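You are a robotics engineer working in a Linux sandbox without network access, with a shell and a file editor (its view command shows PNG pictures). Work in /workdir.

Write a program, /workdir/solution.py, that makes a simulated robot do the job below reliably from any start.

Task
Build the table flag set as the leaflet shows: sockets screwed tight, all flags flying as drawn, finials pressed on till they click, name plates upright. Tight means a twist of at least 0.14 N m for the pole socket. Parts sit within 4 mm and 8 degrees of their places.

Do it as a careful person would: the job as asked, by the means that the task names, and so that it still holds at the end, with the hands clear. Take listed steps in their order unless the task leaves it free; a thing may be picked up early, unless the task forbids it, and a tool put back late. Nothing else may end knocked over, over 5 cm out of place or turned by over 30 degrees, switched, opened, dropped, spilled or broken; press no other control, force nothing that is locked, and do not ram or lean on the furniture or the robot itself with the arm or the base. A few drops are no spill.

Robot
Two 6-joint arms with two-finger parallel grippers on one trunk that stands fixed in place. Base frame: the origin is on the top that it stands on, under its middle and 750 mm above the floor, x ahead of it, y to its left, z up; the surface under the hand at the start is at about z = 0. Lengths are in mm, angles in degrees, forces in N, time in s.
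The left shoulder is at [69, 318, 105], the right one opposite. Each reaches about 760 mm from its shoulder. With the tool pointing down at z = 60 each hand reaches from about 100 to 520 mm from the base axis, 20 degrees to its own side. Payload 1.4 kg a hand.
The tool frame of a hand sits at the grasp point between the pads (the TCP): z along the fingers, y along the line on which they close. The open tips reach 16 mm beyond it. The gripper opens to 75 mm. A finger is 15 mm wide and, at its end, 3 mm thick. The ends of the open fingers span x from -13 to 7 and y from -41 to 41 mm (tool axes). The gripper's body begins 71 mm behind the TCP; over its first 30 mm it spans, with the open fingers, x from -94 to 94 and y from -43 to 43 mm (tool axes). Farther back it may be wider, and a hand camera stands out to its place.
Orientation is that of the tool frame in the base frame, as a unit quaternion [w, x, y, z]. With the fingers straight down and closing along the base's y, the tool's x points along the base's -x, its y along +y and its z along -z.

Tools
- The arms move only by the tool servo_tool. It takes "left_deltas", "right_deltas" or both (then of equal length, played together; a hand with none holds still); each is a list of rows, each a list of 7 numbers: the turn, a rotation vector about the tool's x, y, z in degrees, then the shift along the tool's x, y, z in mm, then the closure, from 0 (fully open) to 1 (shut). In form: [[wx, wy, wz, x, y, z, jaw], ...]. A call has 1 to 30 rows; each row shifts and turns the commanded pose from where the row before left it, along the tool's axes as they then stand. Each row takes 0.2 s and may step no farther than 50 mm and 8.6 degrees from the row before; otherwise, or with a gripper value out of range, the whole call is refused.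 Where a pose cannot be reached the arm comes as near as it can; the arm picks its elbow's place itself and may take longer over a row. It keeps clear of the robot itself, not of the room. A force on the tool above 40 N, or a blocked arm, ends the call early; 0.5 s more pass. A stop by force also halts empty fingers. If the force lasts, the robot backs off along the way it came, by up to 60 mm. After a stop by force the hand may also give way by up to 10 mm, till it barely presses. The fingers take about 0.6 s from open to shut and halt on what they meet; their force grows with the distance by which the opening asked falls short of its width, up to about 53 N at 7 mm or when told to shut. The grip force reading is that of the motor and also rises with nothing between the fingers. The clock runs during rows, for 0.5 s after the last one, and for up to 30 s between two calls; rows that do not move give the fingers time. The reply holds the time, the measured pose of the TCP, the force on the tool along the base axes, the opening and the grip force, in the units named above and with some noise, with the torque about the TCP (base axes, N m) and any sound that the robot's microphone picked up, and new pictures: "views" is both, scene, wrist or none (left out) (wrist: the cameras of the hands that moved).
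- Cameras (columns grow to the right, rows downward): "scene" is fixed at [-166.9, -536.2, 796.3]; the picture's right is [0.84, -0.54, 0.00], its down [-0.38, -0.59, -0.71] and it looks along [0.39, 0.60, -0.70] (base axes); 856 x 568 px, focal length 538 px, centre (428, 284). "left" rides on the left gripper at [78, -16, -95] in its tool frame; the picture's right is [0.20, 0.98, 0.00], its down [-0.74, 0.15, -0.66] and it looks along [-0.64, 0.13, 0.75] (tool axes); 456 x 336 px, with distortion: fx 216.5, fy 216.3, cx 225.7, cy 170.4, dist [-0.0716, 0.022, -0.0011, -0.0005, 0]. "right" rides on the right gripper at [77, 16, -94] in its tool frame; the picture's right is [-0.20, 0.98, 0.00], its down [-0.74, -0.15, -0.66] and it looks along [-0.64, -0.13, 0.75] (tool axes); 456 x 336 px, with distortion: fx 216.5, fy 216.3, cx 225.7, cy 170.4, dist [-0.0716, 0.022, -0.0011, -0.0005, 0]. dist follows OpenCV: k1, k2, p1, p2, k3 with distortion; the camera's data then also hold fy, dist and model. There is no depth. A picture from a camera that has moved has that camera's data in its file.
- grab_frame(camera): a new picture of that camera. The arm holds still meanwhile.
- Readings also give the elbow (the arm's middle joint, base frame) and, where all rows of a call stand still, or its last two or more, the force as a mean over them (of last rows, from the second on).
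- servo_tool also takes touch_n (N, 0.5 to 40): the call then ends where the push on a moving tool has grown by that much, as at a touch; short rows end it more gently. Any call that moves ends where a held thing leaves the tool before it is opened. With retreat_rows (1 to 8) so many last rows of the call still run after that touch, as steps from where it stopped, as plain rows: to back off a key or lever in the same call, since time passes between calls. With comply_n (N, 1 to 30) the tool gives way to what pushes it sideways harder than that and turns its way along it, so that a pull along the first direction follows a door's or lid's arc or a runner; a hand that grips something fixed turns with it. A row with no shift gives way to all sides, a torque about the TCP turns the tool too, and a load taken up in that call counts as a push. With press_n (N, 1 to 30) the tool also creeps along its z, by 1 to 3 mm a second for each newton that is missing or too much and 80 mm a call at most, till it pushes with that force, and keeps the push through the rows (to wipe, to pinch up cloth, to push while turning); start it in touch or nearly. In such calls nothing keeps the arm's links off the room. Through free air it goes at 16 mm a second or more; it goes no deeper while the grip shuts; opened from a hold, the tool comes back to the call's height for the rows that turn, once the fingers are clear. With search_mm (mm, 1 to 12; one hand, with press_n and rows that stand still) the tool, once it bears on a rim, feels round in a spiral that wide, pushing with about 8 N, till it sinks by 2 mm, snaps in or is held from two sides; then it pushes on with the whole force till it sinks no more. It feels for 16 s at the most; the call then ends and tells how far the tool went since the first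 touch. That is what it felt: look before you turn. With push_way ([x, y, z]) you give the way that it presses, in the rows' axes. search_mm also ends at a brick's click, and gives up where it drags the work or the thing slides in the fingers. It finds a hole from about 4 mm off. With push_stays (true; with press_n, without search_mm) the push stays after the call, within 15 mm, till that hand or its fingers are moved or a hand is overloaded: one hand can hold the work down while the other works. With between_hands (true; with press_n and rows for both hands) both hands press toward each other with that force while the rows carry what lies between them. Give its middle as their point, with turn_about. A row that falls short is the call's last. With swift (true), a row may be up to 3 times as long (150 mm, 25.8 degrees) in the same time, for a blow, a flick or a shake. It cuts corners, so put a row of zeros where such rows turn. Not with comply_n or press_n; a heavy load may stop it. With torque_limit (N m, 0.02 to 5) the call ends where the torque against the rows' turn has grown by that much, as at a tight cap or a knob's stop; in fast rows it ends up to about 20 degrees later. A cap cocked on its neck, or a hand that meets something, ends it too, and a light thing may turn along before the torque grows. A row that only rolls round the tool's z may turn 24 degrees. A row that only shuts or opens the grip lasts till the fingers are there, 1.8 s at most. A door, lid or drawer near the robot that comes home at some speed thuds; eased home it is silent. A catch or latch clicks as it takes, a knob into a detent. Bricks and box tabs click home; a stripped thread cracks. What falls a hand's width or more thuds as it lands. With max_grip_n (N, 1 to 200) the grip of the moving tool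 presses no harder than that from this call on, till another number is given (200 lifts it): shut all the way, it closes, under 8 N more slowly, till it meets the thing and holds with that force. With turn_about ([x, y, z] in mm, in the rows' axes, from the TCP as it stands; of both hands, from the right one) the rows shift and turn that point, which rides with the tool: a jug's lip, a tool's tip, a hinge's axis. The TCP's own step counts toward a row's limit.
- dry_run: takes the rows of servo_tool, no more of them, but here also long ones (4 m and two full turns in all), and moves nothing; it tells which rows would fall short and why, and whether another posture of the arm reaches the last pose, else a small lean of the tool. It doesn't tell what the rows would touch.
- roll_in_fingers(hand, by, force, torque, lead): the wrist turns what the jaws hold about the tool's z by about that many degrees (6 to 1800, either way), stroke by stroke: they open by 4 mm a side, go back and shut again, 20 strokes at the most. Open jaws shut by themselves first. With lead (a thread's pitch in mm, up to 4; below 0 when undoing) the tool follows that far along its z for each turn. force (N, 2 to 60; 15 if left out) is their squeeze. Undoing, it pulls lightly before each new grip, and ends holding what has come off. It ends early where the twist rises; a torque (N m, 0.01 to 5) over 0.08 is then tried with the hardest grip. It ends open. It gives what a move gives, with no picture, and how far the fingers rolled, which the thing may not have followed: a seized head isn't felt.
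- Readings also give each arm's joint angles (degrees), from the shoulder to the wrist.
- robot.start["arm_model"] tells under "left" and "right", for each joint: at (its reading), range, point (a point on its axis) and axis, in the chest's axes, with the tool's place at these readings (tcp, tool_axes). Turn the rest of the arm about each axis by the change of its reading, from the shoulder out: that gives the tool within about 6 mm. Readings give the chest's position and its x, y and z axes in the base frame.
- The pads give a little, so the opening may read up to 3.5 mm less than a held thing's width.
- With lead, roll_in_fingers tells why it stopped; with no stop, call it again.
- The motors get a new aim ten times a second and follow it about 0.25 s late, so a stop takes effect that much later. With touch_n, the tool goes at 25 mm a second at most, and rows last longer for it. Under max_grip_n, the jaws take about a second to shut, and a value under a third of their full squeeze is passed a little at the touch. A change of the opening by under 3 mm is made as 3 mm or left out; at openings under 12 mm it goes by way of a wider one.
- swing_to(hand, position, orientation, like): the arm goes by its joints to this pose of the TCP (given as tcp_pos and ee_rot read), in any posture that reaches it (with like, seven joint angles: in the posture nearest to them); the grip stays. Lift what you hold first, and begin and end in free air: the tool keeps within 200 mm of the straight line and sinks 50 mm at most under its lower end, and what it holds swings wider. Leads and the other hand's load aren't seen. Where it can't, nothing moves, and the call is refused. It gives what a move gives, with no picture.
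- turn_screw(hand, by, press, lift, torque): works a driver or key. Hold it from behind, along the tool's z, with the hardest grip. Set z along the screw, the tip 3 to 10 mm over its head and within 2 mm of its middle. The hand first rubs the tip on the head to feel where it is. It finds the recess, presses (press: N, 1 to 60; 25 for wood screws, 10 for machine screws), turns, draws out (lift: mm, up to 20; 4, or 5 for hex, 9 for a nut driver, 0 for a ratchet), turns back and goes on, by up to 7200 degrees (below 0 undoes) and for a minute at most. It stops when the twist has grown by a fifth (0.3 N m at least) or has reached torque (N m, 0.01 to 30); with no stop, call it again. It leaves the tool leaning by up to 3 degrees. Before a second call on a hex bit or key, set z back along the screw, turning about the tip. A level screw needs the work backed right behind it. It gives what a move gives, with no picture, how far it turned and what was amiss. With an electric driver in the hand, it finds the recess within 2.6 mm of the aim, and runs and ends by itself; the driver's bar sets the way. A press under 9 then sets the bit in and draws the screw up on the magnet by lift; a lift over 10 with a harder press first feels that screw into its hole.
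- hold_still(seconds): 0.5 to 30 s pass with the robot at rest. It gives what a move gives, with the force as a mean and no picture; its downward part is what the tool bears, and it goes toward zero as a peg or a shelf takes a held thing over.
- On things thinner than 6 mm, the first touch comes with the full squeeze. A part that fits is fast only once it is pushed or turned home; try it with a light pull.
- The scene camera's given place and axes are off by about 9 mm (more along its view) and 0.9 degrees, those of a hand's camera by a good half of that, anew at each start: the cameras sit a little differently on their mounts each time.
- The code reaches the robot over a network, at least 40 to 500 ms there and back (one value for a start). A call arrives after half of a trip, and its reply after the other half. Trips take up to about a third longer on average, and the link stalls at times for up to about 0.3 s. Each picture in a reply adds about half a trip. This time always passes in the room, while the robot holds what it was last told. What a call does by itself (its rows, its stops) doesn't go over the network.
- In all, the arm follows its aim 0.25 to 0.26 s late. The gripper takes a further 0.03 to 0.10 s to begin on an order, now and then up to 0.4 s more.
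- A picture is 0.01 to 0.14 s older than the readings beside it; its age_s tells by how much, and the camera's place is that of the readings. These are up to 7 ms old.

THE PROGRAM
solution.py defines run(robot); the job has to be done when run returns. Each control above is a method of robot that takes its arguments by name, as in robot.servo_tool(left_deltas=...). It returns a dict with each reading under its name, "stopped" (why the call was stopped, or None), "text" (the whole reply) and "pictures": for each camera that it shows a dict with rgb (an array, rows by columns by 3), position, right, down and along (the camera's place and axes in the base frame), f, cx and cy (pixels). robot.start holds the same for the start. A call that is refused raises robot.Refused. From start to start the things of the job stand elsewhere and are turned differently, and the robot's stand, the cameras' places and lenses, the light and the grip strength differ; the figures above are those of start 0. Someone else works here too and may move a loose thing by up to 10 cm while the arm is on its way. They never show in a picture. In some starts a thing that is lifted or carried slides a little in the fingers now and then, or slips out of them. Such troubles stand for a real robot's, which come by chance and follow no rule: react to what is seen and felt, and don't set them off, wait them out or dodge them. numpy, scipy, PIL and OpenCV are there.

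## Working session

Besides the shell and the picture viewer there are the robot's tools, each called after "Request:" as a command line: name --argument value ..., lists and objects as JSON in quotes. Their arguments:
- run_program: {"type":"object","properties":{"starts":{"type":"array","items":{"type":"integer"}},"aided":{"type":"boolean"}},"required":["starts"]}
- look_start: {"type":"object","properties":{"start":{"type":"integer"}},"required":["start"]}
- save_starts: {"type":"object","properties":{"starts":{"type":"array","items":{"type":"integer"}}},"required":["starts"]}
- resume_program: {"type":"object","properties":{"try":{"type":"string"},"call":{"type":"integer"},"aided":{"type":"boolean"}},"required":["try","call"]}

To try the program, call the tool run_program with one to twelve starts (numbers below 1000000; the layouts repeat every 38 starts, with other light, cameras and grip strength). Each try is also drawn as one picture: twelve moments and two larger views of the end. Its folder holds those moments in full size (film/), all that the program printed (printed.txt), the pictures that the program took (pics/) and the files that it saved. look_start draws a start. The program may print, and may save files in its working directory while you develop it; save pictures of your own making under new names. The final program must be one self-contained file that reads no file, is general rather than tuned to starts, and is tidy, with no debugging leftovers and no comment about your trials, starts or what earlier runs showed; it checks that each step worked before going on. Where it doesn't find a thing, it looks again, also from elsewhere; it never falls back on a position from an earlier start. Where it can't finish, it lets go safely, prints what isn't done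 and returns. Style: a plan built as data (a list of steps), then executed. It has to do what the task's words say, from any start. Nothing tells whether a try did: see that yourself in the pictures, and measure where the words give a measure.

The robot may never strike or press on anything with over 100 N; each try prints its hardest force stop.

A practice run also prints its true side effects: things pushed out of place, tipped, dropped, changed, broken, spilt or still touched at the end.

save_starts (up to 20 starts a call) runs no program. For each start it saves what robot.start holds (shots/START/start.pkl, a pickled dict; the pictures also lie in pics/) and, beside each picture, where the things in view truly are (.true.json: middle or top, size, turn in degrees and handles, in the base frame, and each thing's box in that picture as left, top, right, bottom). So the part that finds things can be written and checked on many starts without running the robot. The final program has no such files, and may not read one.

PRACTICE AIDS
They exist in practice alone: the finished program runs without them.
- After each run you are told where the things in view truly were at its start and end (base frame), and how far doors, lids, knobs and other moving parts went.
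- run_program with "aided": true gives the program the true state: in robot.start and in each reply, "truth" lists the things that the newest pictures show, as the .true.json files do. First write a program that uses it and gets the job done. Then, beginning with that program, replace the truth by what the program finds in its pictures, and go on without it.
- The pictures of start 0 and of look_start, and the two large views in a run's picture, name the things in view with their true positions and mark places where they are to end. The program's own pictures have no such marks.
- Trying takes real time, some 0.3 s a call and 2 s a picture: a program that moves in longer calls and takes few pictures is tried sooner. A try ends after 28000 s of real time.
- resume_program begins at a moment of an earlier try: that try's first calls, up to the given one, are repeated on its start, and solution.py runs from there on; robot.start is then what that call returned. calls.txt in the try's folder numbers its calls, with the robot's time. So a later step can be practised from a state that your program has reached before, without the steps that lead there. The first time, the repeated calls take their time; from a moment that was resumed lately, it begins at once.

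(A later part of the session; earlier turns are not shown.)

View /workdir/v/end144.png

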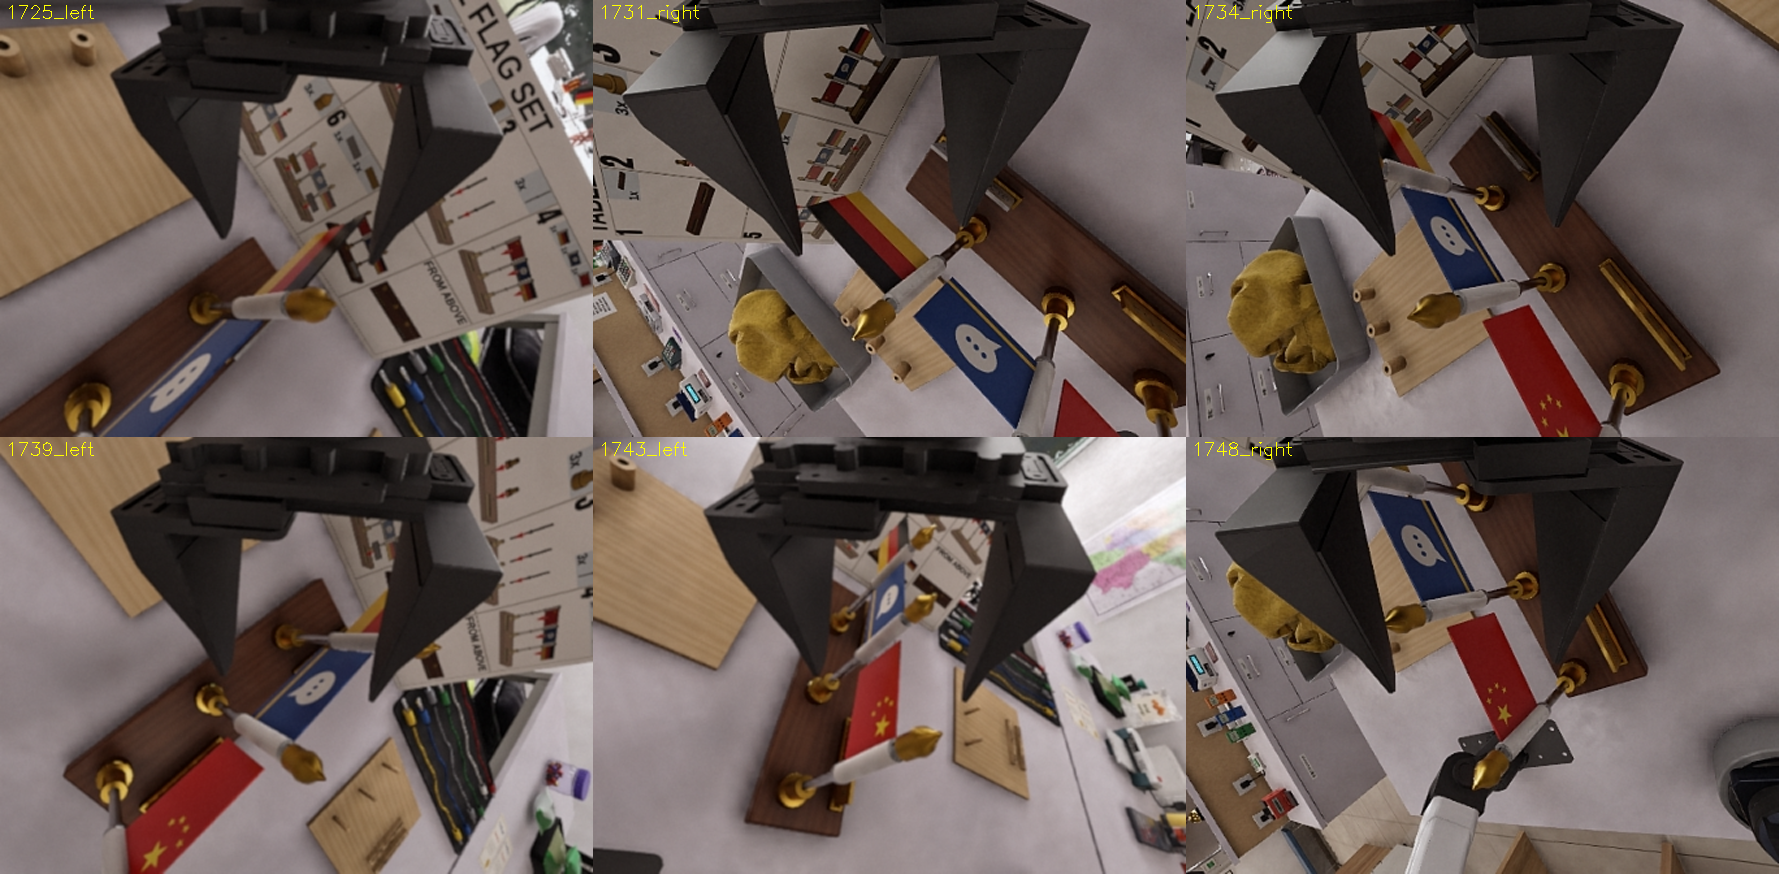

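View /workdir/v/end145.png

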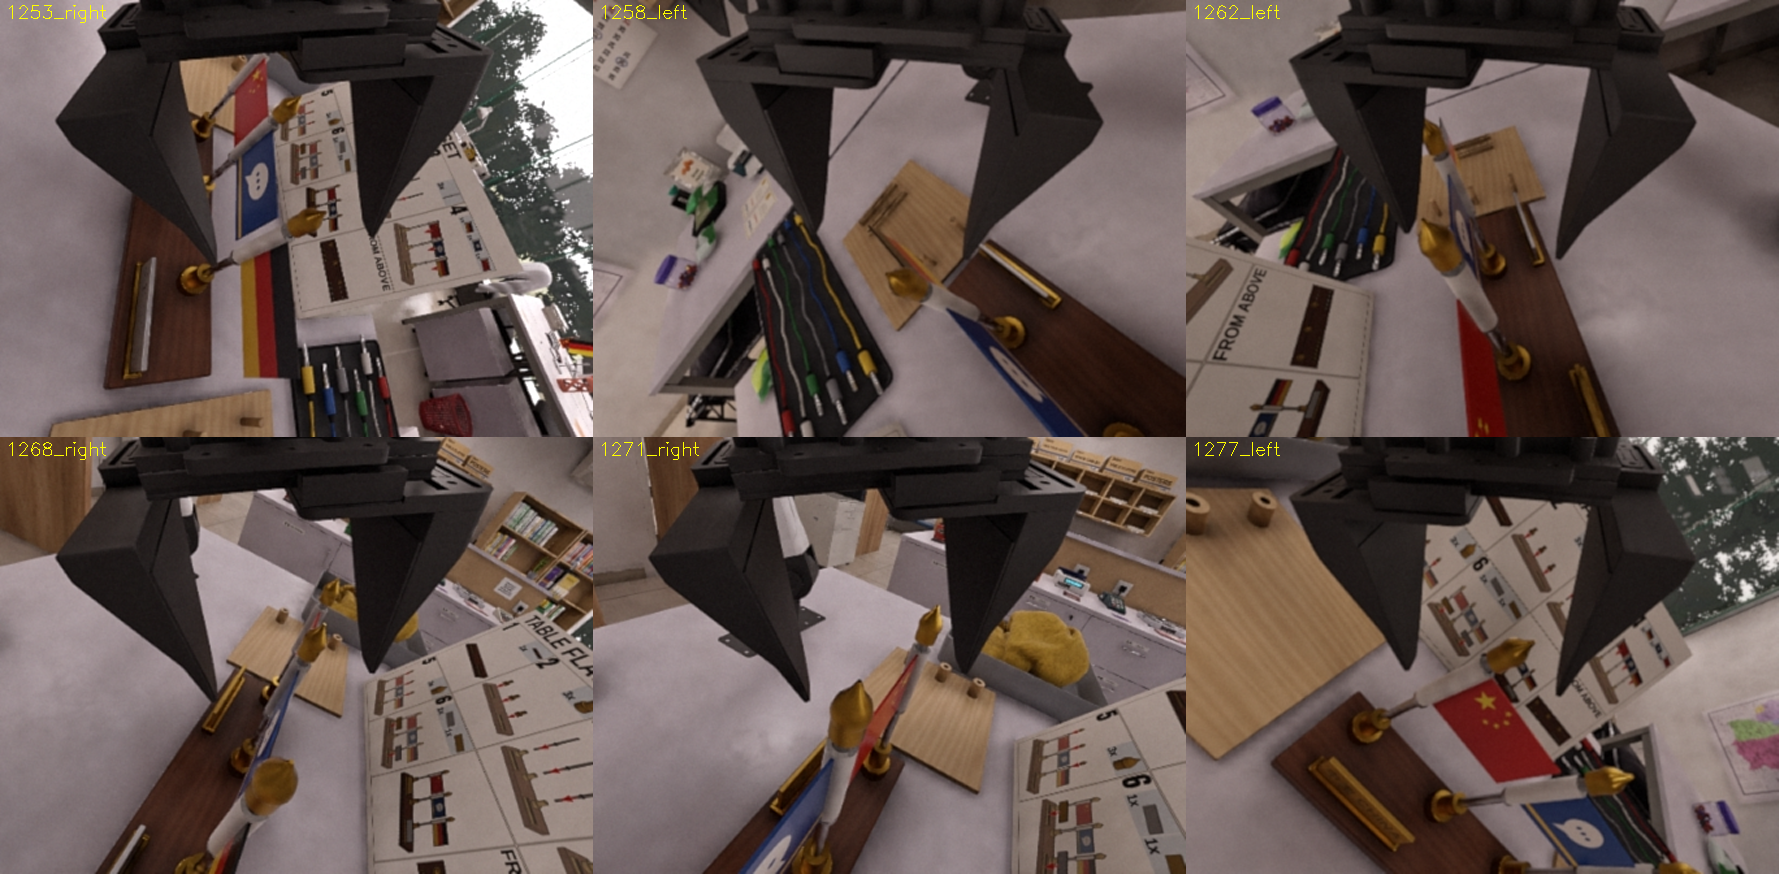

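View /workdir/v/end146.png

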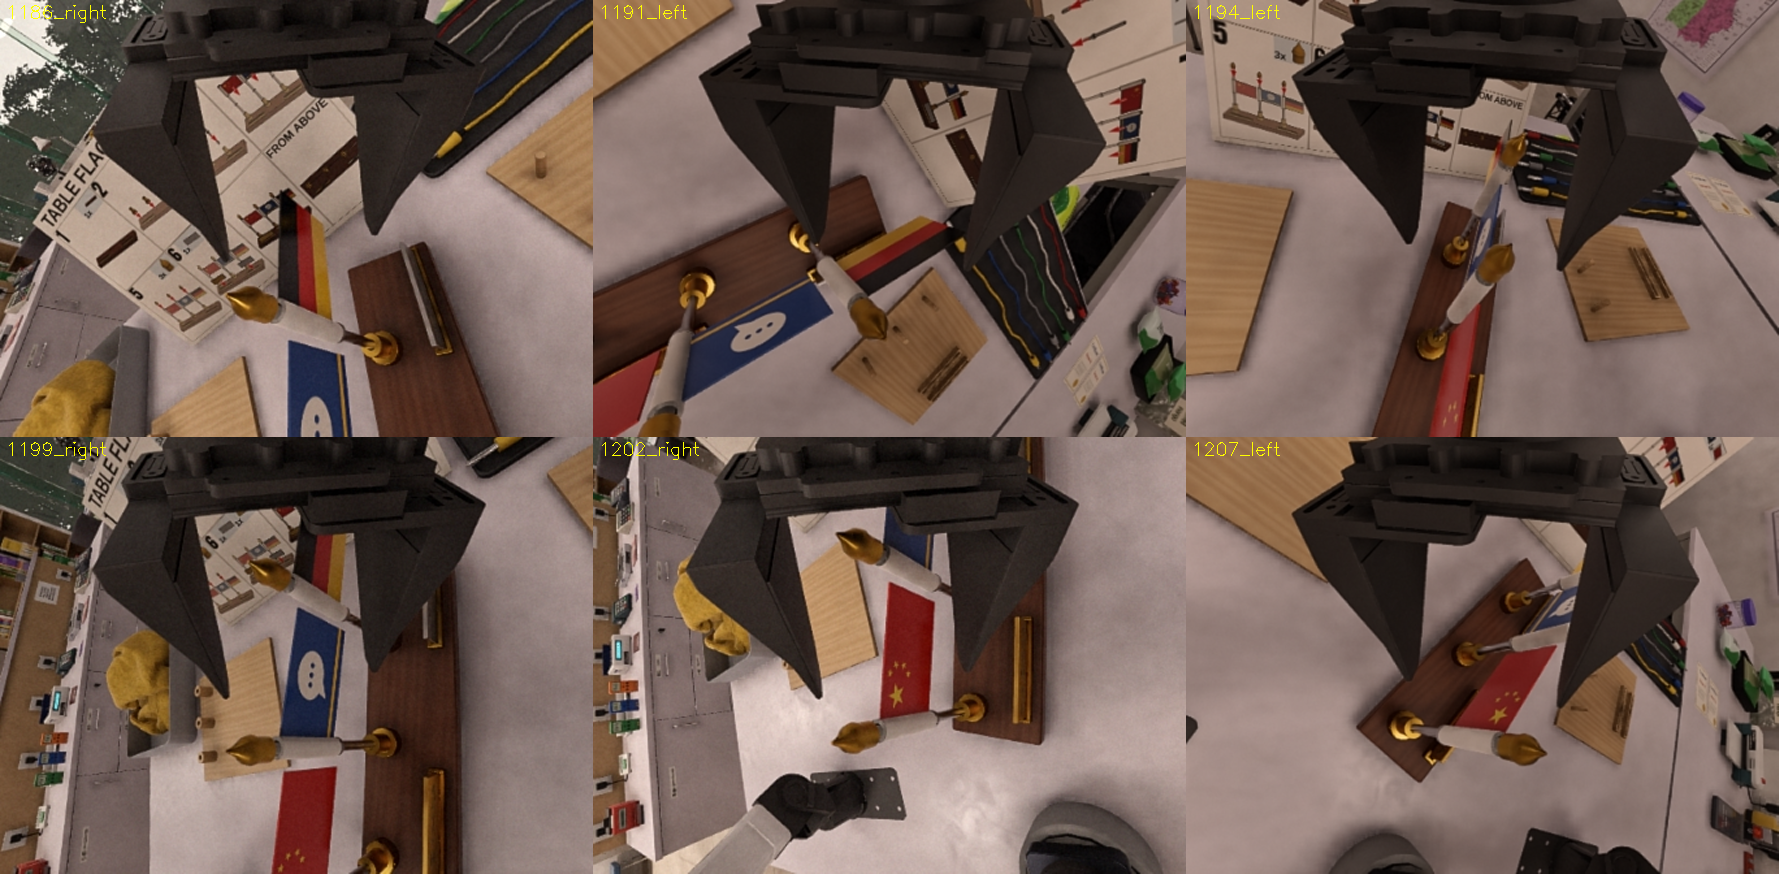

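```bash
cd /workdir; cat > t180.py <<'E'
import numpy as np
# base (x,y,yaw); sockets, poles, flags(C,O,G with yaw), finials, plates (C,G with yaw)
D={
140:((299,36,-175),[(330,21),(226,11),(435,31)],[(432,31),(223,11),(327,21)],[(390,25,-172),(285,16,-174),(180,6,-173)],[(429,30),(219,11),(324,20)],[(390,75,5),(186,56,-175)]),
141:((321,54,-164),[(455,74),(253,17),(354,45)],[(352,45),(251,16),(453,73)],[(411,62,-166),(311,33,-163),(209,6,-166)],[(450,71),(348,44),(248,16)],[(403,109,16),(207,53,16)]),
142:((317,0,-90),[(335,-75),(336,135),(335,30)],[(337,133),(336,27),(335,-77)],[(337,90,-91),(337,-15,-89),(336,-120,-90)],[(339,130),(336,-81),(337,24)],[(288,95,90),(288,-110,90)]),
144:((290,115,1),[(364,134),(154,130),(259,132)],[(367,134),(157,130),(262,133)],[(200,130,-1),(305,134,1),(410,136,3)],[(265,133),(370,133),(161,130)],[(195,83,1)]),
145:((318,0,-90),[(335,135),(336,-75),(336,30)],[(335,132),(336,28),(337,-77)],[(336,90,-89),(335,-15,-90),(338,-120,-89)],[(336,129),(335,25),(337,-80)],[(287,95,90)]),
146:((278,-1,-18),[(255,25),(355,-7),(155,57)],[(157,57),(357,-8),(257,24)],[(198,43,-18),(298,10,-20),(397,-22,-19)],[(161,56),(360,-10),(261,24)],[(179,0,162)]),
147:((282,35,15),[(350,72),(248,45),(147,18)],[(150,18),(251,46),(352,73)],[(191,29,16),(292,55,13),(394,83,15)],[(356,73),(153,18),(254,47)],[(198,-18,-165),(396,36,15)]),
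148:((316,25,11),[(386,57),(180,16),(283,37)],[(182,16),(388,58),(286,36)],[(224,25,12),(328,44,10),(430,66,10)],[(289,36),(392,60),(185,17)],[(228,-23,11),(429,17,11)]),
149:((274,27,28),[(332,79),(239,29),(147,-21)],[(149,-19),(241,30),(334,79)],[(188,-1,26),(279,51,30),(372,98,27)],[(152,-17),(244,32),(338,79)],[(205,-44,28),(385,54,28)]),
150:((259,25,-9),[(129,65),(232,48),(336,30)],[(235,47),(131,65),(338,30)],[(173,58,-9),(277,40,-9),(381,23,-10)],[(238,46),(342,30),(134,65)],[(161,11,170),(362,-23,-9)]),
151:((318,0,-90),[(336,30),(336,135),(336,-75)],[(337,133),(336,-77),(336,28)],[(340,90,-86),(334,-15,-93),(338,-120,-88)],[(338,129),(336,-81),(336,24)],[(288,95,90),(288,-110,90)]),
}
ST=np.array([(-135,18),(-30,18),(75,18)]); SL=np.array([(-95,-30),(110,-30)]); w=lambda a:(a+180)%360-180
for s,(b,so,po,fl,fi,pl) in D.items():
    a=np.radians(b[2]); R=np.array([[np.cos(a),np.sin(a)],[-np.sin(a),np.cos(a)]])
    L=lambda p:R@(np.array(p[:2])-b[:2])
    off=lambda ps:[min((L(p)-ST),key=lambda e:np.hypot(*e)) for p in ps]
    m=lambda es:max(np.hypot(*e) for e in es)
    print(s,'socket %.1f pole %.1f finial %.1f (along %.1f)'%(m(off(so)),m(off(po)),m(off(fi)),np.mean([e[0] for e in off(fi)])),
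      'flag %.1f'%m([L(p)-ST[k]-(41.5,0) for k,p in enumerate(fl)]),[w(p[2]-b[2]) for p in fl],'plate %.1f'%m([L(p)-SL[k] for k,p in enumerate(pl)]))
E
python t180.py; grep -n "STUDS\|SLOTS" src/b_shapes.py src/h_parts.py | head
```

```text
140 socket 1.2 pole 3.5 finial 6.9 (along 6.5) flag 4.9 [3, 1, 2] plate 1.3
141 socket 1.3 pole 2.9 finial 6.9 (along 6.3) flag 5.2 [-2, 1, -2] plate 1.1
142 socket 1.0 pole 3.2 finial 6.4 (along 5.7) flag 4.0 [-1, 1, 0] plate 1.0
144 socket 1.0 pole 2.4 finial 6.3 (along 5.6) flag 4.0 [-2, 0, 2] plate 0.6
145 socket 1.0 pole 3.2 finial 6.0 (along 5.3) flag 4.0 [1, 0, 1] plate 1.0
146 socket 0.9 pole 2.4 finial 6.1 (along 6.0) flag 4.3 [0, -2, -1] plate 0.6
147 socket 0.6 pole 3.1 finial 6.3 (along 6.1) flag 4.2 [1, -2, 0] plate 1.5
148 socket 0.9 pole 3.0 finial 6.6 (along 5.6) flag 4.2 [1, -1, -1] plate 0.8
149 socket 0.9 pole 3.0 finial 6.6 (along 6.1) flag 5.0 [-2, 2, -1] plate 1.9
150 socket 1.2 pole 2.9 finial 6.2 (along 5.8) flag 4.4 [0, 0, -1] plate 1.5
151 socket 0.0 pole 2.2 finial 6.3 (along 6.0) flag 5.3 [4, -3, 2] plate 0.0
src/h_parts.py:7:STUDS = ((-135, 18), (-30, 18), (75, 18))
src/h_parts.py:8:SLOTS = ((-95, -30), (110, -30))
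src/h_parts.py:13:BASE = Kind("base", [PLINTH] + [lathe([(21, 2.6), (33.5, 2.6)], "steel", at) for at in STUDS]
src/h_parts.py:14:            + [box((x - 48.6, x + 48.6), (y - 6.7, y + 6.7), *layer) for x, y in SLOTS for layer in (((21, 29.6),), ((29.65, 29.7), "brass"))],
src/h_parts.py:15:            ("mahogany", "brass"), rims=[box((x - 46.1, x + 46.1), (y - 3.5, y + 3.5), (29.75, 29.8), "rim") for x, y in SLOTS])
```

Request:
look_start --start 151

```text
clock: 0.0
left_tcp_pos: [397.4, 294.8, 120.5]
left_ee_rot: [-0.005, -0.001, 1.0, -0.004]
left_wrist_force: [-0.6, 0.0, -0.4]
left_wrist_torque: [-0.01, -0.01, -0.02]
left_gripper_width: 74.9
left_grasp_force: 0.0
left_joint angles: [0.5, 25.2, 0.0, 74.9, 80.5, 89.5, 0.6]
left_elbow: [192.1, 299.1, 344.0]
right_tcp_pos: [394.6, -295.3, 125.8]
right_ee_rot: [-0.017, 0.003, 1.0, 0.005]
right_wrist_force: [0.4, 0.8, 0.5]
right_wrist_torque: [-0.02, -0.02, -0.01]
right_gripper_width: 74.9
right_grasp_force: 0.0
right_joint angles: [0.4, 25.9, 0.0, 72.8, 83.2, 89.4, 0.7]
right_elbow: [195.1, -299.2, 342.9]
chest position: [-0.1, 0.0, 104.9]
chest axes: [[1.0, 0.0, 0.0], [0.0, 1.0, 0.0], [0.0, 0.0, 1.0]]
pictures: runs/057_start151/pics/000_scene.png, runs/057_start151/pics/000_right.png, runs/057_start151/pics/000_left.png
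```

View /workdir/runs/057_start151/pics/000_scene.png

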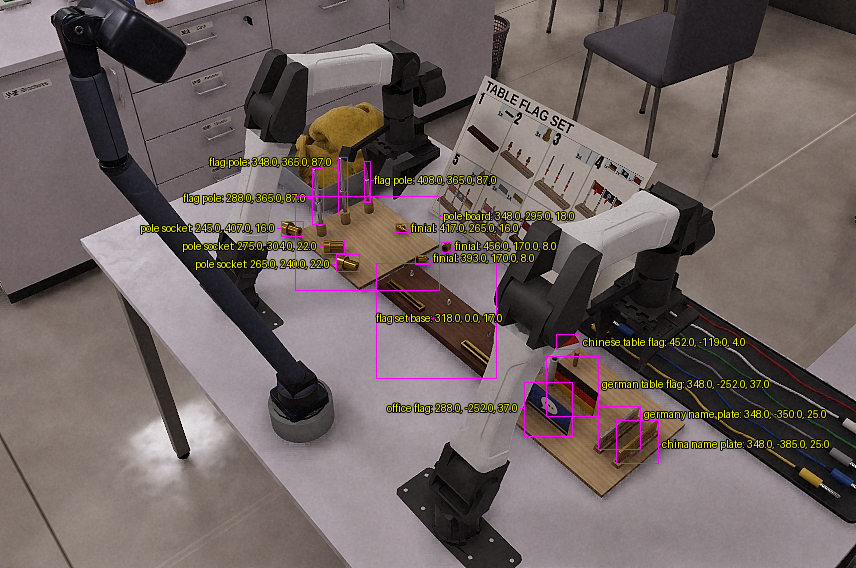

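```bash
cd /workdir && cat src/h_parts.py | cut -c1-220
```

```text
# ---------------------------------------------------------------- the set's parts
# A part's frame sits at the middle of its foot, z up. The base's x runs to the right as the leaflet shows it.

STUD_TOP, SLOT_TOP, BOARD_TOP, HOLDER_TOP = 33.0, 30.0, 8.0, 34.0
STUDS = ((-135, 18), (-30, 18), (75, 18))
SLOTS = ((-95, -30), (110, -30))
HOLDERS = ((-60, 70), (0, 70), (60, 70))
RACKS = ((0, -90), (0, -55))
PLINTH = Solid([(x * (164.7 - short), y * (44.4 - narrow), z) for x in (1, -1) for y in (1, -1) for z, short, narrow in
                ((0, 0.6, 0.6), (0.6, 0, 0.6), (0.6, 0.6, 0), (19.2, 0, 1.8), (19.2, 1.8, 0), (21, 1.8, 1.8))], "mahogany")
BASE = Kind("base", [PLINTH] + [lathe([(21, 2.6), (33.5, 2.6)], "steel", at) for at in STUDS]
            + [box((x - 48.6, x + 48.6), (y - 6.7, y + 6.7), *layer) for x, y in SLOTS for layer in (((21, 29.6),), ((29.65, 29.7), "brass"))],
            ("mahogany", "brass"), rims=[box((x - 46.1, x + 46.1), (y - 3.5, y + 3.5), (29.75, 29.8), "rim") for x, y in SLOTS])
SLAB = box((-99.4, 99.4), (-109.6, 109.6), (0, BOARD_TOP), "wood")
BOARD = Kind("board", [SLAB], ("wood",))
POLE_BOARD = Kind("pole board", [SLAB] + [lathe([(BOARD_TOP, 10), (HOLDER_TOP, 10)], None, at) for at in HOLDERS], ("wood",))
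FLAG_BOARD = Kind("flag board", [SLAB] + [lathe([(BOARD_TOP, 4), (33, 4)], None, (x, 83)) for x in (-60, 0, 60)]
                  + [box((x - 50, x + 50), (y - 7, y + 7), (BOARD_TOP, 18)) for x, y in RACKS], ("wood",))
SOCKET = Kind("socket", [lathe([(0, 13.5), (14, 13.5)], "brass"), lathe([(14, 8.65), (38, 8.65)], "brass")],
              ("brass",), ((0, 0), (0, 101), (0, 180)), [rim(38.05, 8.6), rim(38.15, 4.2), rim(-0.05, 13.4), rim(-0.15, 3), rim(14.05, 13.4)])
FINIAL = Kind("finial", [lathe([(0, 7.15), (9, 7.2), (12, 7.75), (15, 7.6), (18, 6.2), (27.5, 0.3)], "brass")],
              ("brass",), ((0, 0), (0, 86), (0, 106)), [rim(-0.05, 7.1), rim(-0.15, 4.3)])
POLE = Kind("pole", [lathe([(0, 3.85), (157, 3.85), (158, 3.1)], "steel"), lathe([(78.6, 6.4), (82.8, 6.4)], "steel")], (), ((0, 0), (0, 90)))
END_FOR_END = shift(z=POLE.size[Z] + 1) @ turn(X, 180)
POLE_END = lathe([(-13, 3.85), (-1, 3.85), (0, 3.1)], "steel")
BARE_TOP = Kind("pole top", [POLE_END, lathe([(-50, 3.85), (-13, 3.85)], "steel"), lathe([(-158, 3.85), (-50, 3.85)])], rims=[rim(0.05, 3.2)])
CLAD_TOP = Kind("pole top", [POLE_END, lathe([(-38, 7.3), (-15, 7.3)], "sleeve"), lathe([(-75, 7.3), (-38, 7.3)])], rims=[rim(0.05, 3.2)])


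def flag(name, bands, emblem=None):
    """A flag from its bands as (bottom, top, colour) and its emblem as (x, z, half width, half height, colour)."""
    solids = [lathe([(0, 7.3), (60, 7.3)], "pale")] + [box((7, 90.8), (-0.6, 0.6), band[:2], band[2]) for band in bands]
    if emblem:
        x, z, wide, high, colour = emblem
        solids.append(Solid([(x + wide * np.cos(a), y, z + high * np.sin(a)) for a in np.radians(range(0, 360, 30)) for y in (-0.7, 0.7)], colour))
    return Kind(name, solids, tuple(dict.fromkeys(solid.colour for solid in solids[1:] + solids[:1])), ((0, 0), (90, 0), (-90, 0)), [rim(-0.05, 7.2)])


FLAGS = (flag("Chinese flag", [(2, 58, "red")], (21, 44.5, 5, 5, "brass")),
         flag("office flag", [(10.5, 58, "blue"), (6.5, 10.5, "brass"), (2, 6.5, "blue")], (48.5, 36, 17, 14, "pale")),
         flag("German flag", [(20.7, 39.3, "red"), (2, 20.7, "brass"), (39.3, 58, "black")]))
PLATES = (Kind("China plate", [box((-44.7, 44.7), (-1.9, 1.9), (0, 34.2), "brass")], ("brass",), ((0, 0), (90, 0))),
          Kind("Germany plate", [box((-44.7, 44.7), (-1.9, 1.9), (0, 34.2), "steel")], (), ((0, 0), (90, 0))))
PARTS = (SOCKET, POLE, FINIAL, *FLAGS, *PLATES)

HEAP = Solid([(15 + long * np.cos(a), wide * np.sin(a), z) for z, long, wide in ((45, 135, 100), (95, 120, 90), (150, 60, 50))
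              for a in np.radians(range(0, 360, 30))])
TRAY = Kind("laundry tray", [box((-145.5, 145.5), (-109.5, 109.5), (0, 61), "grey"), HEAP])
LEADS = Kind("tray of leads", [box((-107, 107), (-258, 258), (0, 10.5), "black")], ("black",))
LEAFLET = Kind("leaflet", [box((-230, 230), (0, 325), (-25, 3))])
```

```bash
cd /workdir && cat > t181.py <<'E'
import glob,pickle,numpy as np
ST=np.array([(-135,18),(-30,18),(75,18)])
for d in sorted(glob.glob('runs/046_start*'))[:12]:
    try: L=pickle.load(open(d+'/log.pkl','rb'))['calls']
    except Exception as e: continue
    base=None; flagon={}; fin={}; rows={}
    for n,k,r in L:
        T=r.get('truth') or []
        for t in T:
            if t['name']=='flag set base': base=t
        if not base: continue
        a=np.radians(base['yaw']); R=np.array([[np.cos(a),np.sin(a)],[-np.sin(a),np.cos(a)]])
        loc=lambda t:R@(np.array(t['centre'][:2])-base['centre'][:2])
        for t in T:
            if t['name'].endswith(' flag') and abs(t['centre'][2]-146)<1.5: flagon['cog'.index(t['name'][0])]=n
            if t['name']=='finial' and abs(t['centre'][2]-199)<1:
                j=int(np.argmin(np.hypot(*(loc(t)-ST).T))); fin[j]=loc(t)-ST[j]
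        for t in T:
            if t['name']=='flag pole' and abs(t['centre'][2]-115)<1:
                j=int(np.argmin(np.hypot(*(loc(t)-ST).T))); e=loc(t)-ST[j]
                if np.hypot(*e)<6: rows.setdefault((j,'finial' if j in fin else 'flag' if j in flagon else 'bare'),[]).append((*e,t['tilt']))
    if rows: print(d[5:],{s:[tuple(np.round(np.median(rows[j,s],0),1).tolist()) for j in range(3) if (j,s) in rows] for s in('bare','flag','finial')})
E
python t181.py; grep -n -iE "torque|TIGHT" src/n_sockets.py src/m_fitting.py | cut -c1-200
```

```text
046_start101 {'bare': [(-0.6, 1.1, 0.0), (-0.0, 0.4, 0.0), (-0.8, -0.8, 0.0)], 'flag': [(2.5, 0.7, 2.0), (1.8, -0.4, 2.0), (1.9, 0.2, 2.0)], 'finial': [(2.0, 2.1, 2.0), (1.8, -0.4, 2.0), (2.4, -1.1, 2.0)]}
046_start102 {'bare': [(0.0, -0.2, 0.0), (-0.5, 0.7, 0.0), (-0.1, 0.5, 0.0)], 'flag': [(1.9, -1.3, 2.0), (2.5, 0.5, 2.0), (2.0, 1.4, 2.0)], 'finial': [(2.0, -0.3, 2.0), (2.5, 0.5, 2.0), (2.0, 1.4, 2.0)]}
046_start103 {'bare': [(-0.0, 0.9, 0.0), (-0.2, 0.0, 0.0), (-0.1, 0.1, 0.0)], 'flag': [(2.5, 2.3, 2.0), (3.0, 0.2, 2.0), (2.8, -0.8, 2.0)], 'finial': [(2.2, 1.4, 2.0), (3.0, 0.2, 2.0), (2.8, -0.8, 2.0)]}
046_start104 {'bare': [(-1.0, 0.0, 0.0), (-1.0, 0.0, 0.0), (0.0, -1.0, 0.0)], 'flag': [(2.0, 0.0, 2.0), (2.0, 0.0, 2.0), (2.0, -1.0, 2.0)], 'finial': [(2.0, 0.0, 2.0), (2.0, -1.0, 2.0), (2.0, -1.0, 2.0)]}
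046_start60 {'bare': [(-0.0, -0.1, 0.0), (0.3, 1.0, 0.0)], 'flag': [(0.3, -0.5, 0.0), (2.8, -0.1, 2.0), (2.4, 1.7, 2.0)], 'finial': [(3.2, -0.5, 2.0), (2.8, -0.1, 2.0), (2.4, 1.7, 2.0)]}
046_start69 {'bare': [(0.0, -1.0, 0.0), (0.0, 0.0, 0.0), (0.0, -0.0, 0.0)], 'flag': [(1.0, 1.0, 2.0), (2.0, -1.0, 2.0), (2.0, -1.0, 2.0)], 'finial': [(3.0, -1.0, 2.0), (2.0, -1.0, 2.0), (2.0, -0.0, 2.0)]}
046_start74 {'bare': [(0.0, -1.2, 0.0), (0.1, 0.3, 1.0)], 'flag': [(3.0, -0.7, 2.0), (0.1, 0.5, 2.0), (2.9, 0.8, 2.0)], 'finial': [(3.0, -0.7, 2.0), (2.5, -0.5, 2.0), (3.1, -0.2, 2.0)]}
046_start96 {'bare': [(-0.1, 0.1, 0.0), (0.0, -0.2, 0.0), (-0.1, 1.7, 0.0)], 'flag': [(2.6, -0.5, 2.0), (3.1, 0.6, 2.0), (2.7, 1.1, 2.0)], 'finial': [(2.6, -0.5, 2.0), (2.2, 0.0, 2.0), (1.6, 2.8, 2.0)]}
src/n_sockets.py:17:TIGHT = 0.24  # N m, well above what is asked
src/n_sockets.py:84:        stop = arm.drive(aims, torque_limit=TIGHT if hard else 0.15)
src/n_sockets.py:86:        print(f"    turned {stroke:.0f} stop {bool(stop)} w {arm.width:.1f}", arm.reply[arm.name + "_wrist_torque"], (inverse(socket.pose) @ arm.tool @ inverse(grasps[0]))[:3, 3])
src/n_sockets.py:88:        if stop and "torque" not in stop:
```

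```bash
cd /workdir && cat src/n_sockets.py | cut -c1-170; cmp solution.py runs/056_start151/solution.py && echo same
```

```text
# ---------------------------------------------------------------- sockets

ROUND = np.arange(0, 360, 15)
SOCKET_GRIPS = Grips(SOCKET, 17.3, 31, 25, lambda x, height, tilt, depth: ((height - 29) / 7) ** 2 + (tilt / 60) ** 2 + ((depth - 6) / 7) ** 2
                     + 4 * ramp(height - overhang(90 - np.abs(tilt), depth), 20.5, 14.5),
                     [0], (22, 26, 30, 34), ROUND, np.arange(-135, 136, 7.5), (2, 6, 9.5, 12.5))
FLANGE_GRIPS = Grips(SOCKET, 27, 36, 25, lambda x, height, tilt, depth: 3 + ((depth - 6) / 7) ** 2,
                     [0], [7], ROUND, np.arange(-135, 136, 7.5), (6, 9.5, 12.5))
SOCKET_END_GRIPS = Grips(SOCKET, 38, 50, 25, lambda x, height, tilt, depth: 2 + ((depth - 6) / 7) ** 2,
                         [0], [0], (0, 180), np.arange(-180, 180, 7.5), (2, 6, 9.5), shift(z=19) @ turn(X, 90))
SOCKET_RESTS = ((SOCKET.rests[0], (0, 8, -8, 15, -15, 22, -22, 28, -28)), (SOCKET.rests[1], LYING_LEANS))
SOCKET_SEATED = 22.0
STROKE_STEP, STROKE_OPENING = 7.5, 36.0
THREAD_TURNS = 5.3
TIGHT = 0.24  # N m, well above what is asked


def socket_errand(cell, socket, k):
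    def move(arm, grips, grasps, costs):
        fit = (lean(grasps) > 115) & (grips is SOCKET_GRIPS)
        return cheapest_move(cell, arm, socket, grips, grasps[fit], costs[fit], all_round(seat(cell, STUDS[k], SOCKET_SEATED)), 0, LIFT)

    return Errand(socket, (SOCKET_GRIPS, SOCKET_END_GRIPS, FLANGE_GRIPS), LOW_LIFT, move, SOCKET_RESTS)


def place_socket(cell, k):
    move = fetch(cell, SOCKET, socket_errand, k)
    socket = move.arm.held
    move.goal = seat(cell, STUDS[k], SOCKET_SEATED) @ turn(Z, heading(inverse(cell.base.pose) @ move.goal))
    Insertion(cell, move, cell.base, STUD_TOP + 1.5 - SOCKET_SEATED, (1.4, 1.4), 7).run()
    push(move.arm, 4)
    print("    pushed to", (inverse(seat(cell, STUDS[k], 0)) @ socket.pose)[:3, 3])
    let_go(move.arm)
    socket.pose, cell.mounted[SOCKET, k] = seat(cell, STUDS[k], SOCKET_SEATED + 2), socket
    withdraw(move.arm, 30)


def best_stroke(cell, socket):
    """The arm, and the tool's poses in the socket's frame, for a long clockwise stroke with the tool near upright."""
    choices = []
    for arm, tilt in itertools.product(cell.arms, (0, 12, -12, 25, -25, 40, 55)):
        grasps = turn(Z, np.arange(720, 0, -STROKE_STEP)) @ shift(z=35) @ turn(Y, 180 - tilt) @ shift(2.5, 0, -6)
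        tools = socket.pose @ grasps
        costs = reach_costs(arm, tools, 10)
        near = np.isfinite(costs)
        costs[near] += room_costs(cell.space(arm, work_hand(arm, STROKE_OPENING), [socket]), tools[near], 10)
        for rows, first in itertools.product(range(5, 28, 2), range(len(grasps) // 2)):
            choices.append((60 / rows + abs(tilt) / 12 + 0.6 * costs[first:first + rows].mean(), arm, grasps[first:first + rows]))
    cost, arm, grasps = min(choices, key=lambda choice: choice[0])
    if not np.isfinite(cost):
        raise Trouble("no hand gets round the socket")
    return arm, grasps


def screw_socket(cell, k):
    """Turns the socket stroke by stroke till it seats, and on with the hardest grip till strokes end early at a high twist, again and again."""
    socket = cell.mounted[SOCKET, k]
    arm, grasps = best_stroke(cell, socket)
    print("    stroke", arm.name, len(grasps), 180 - lean(grasps[0]))
    arm.grips, turned, halts, rise = SOCKET_GRIPS, 0, [], 0

    def round_socket(angles):
        return arm.postures(shift(z=rise) @ socket.pose @ turn(Z, -np.asarray(angles)) @ grasps[0])

    cell.go(arm, arm.postures(socket.pose @ grasps[0] @ shift(z=-30)), STROKE_OPENING)
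    sight_base(cell, [arm.look()], socket.pose[:3, 3])
    arm.line_up(socket.pose @ grasps[0] @ shift(z=-18), (socket.pose @ grasps[0])[:3, Z], 1.5, 2)
    arm.glide(socket.pose @ grasps[0], 6)
    while True:
        hard = any(halts[-2:]) or turned > THREAD_TURNS * 360
        for _ in range(3):
            arm.settle(round_socket(0))
            arm.set_opening(0, max_grip_n=200 if hard else 20)
            if gripping(arm):
                break
            rise += 4 if arm.width > SOCKET_GRIPS.width else -4  # the pads met the flange, or nothing
            arm.set_opening(STROKE_OPENING)
            arm.follow(round_socket([0, 0]))
        if not gripping(arm) or turned > (THREAD_TURNS + 2) * 360:
            raise Trouble("the socket doesn't screw onto its stud")
        aims, arm.way = arm.aims_for(round_socket(np.arange(2, 45, 2) if any(halts[-1:]) else STROKE_STEP * np.arange(1, len(grasps))))
        stop = arm.drive(aims, torque_limit=TIGHT if hard else 0.15)
        stroke = wrap(-heading(inverse(socket.pose) @ arm.tool @ inverse(grasps[0])) - 120) + 120
        print(f"    turned {stroke:.0f} stop {bool(stop)} w {arm.width:.1f}", arm.reply[arm.name + "_wrist_torque"], (inverse(socket.pose) @ arm.tool @ inverse(grasps[0])
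        arm.set_opening(STROKE_OPENING)
        if stop and "torque" not in stop:
            raise Trouble(f"the {arm.name} arm was stopped: {stop}")
        halts.append(bool(stop) * (1 + (hard and stroke < 35) + 2 * (hard and stroke < 16)))
        if sum(halts[-4:]) >= 6:
            break
        turned += max(stroke, 30)
        arm.follow(round_socket(np.linspace(stroke, 0, int(abs(stroke) / 8) + 2)[1:]))
        if len(halts) % 3 == 0:
            sight_base(cell, [arm.look()], socket.pose[:3, 3])
    socket.pose = seat(cell, STUDS[k], SOCKET_SEATED)
    withdraw(arm, 30)


def fit_socket(cell, k):
    if (SOCKET, k) in cell.mounted:
        check_seat(cell, SOCKET, k)
    else:
        place_socket(cell, k)
    screw_socket(cell, k)
same
```

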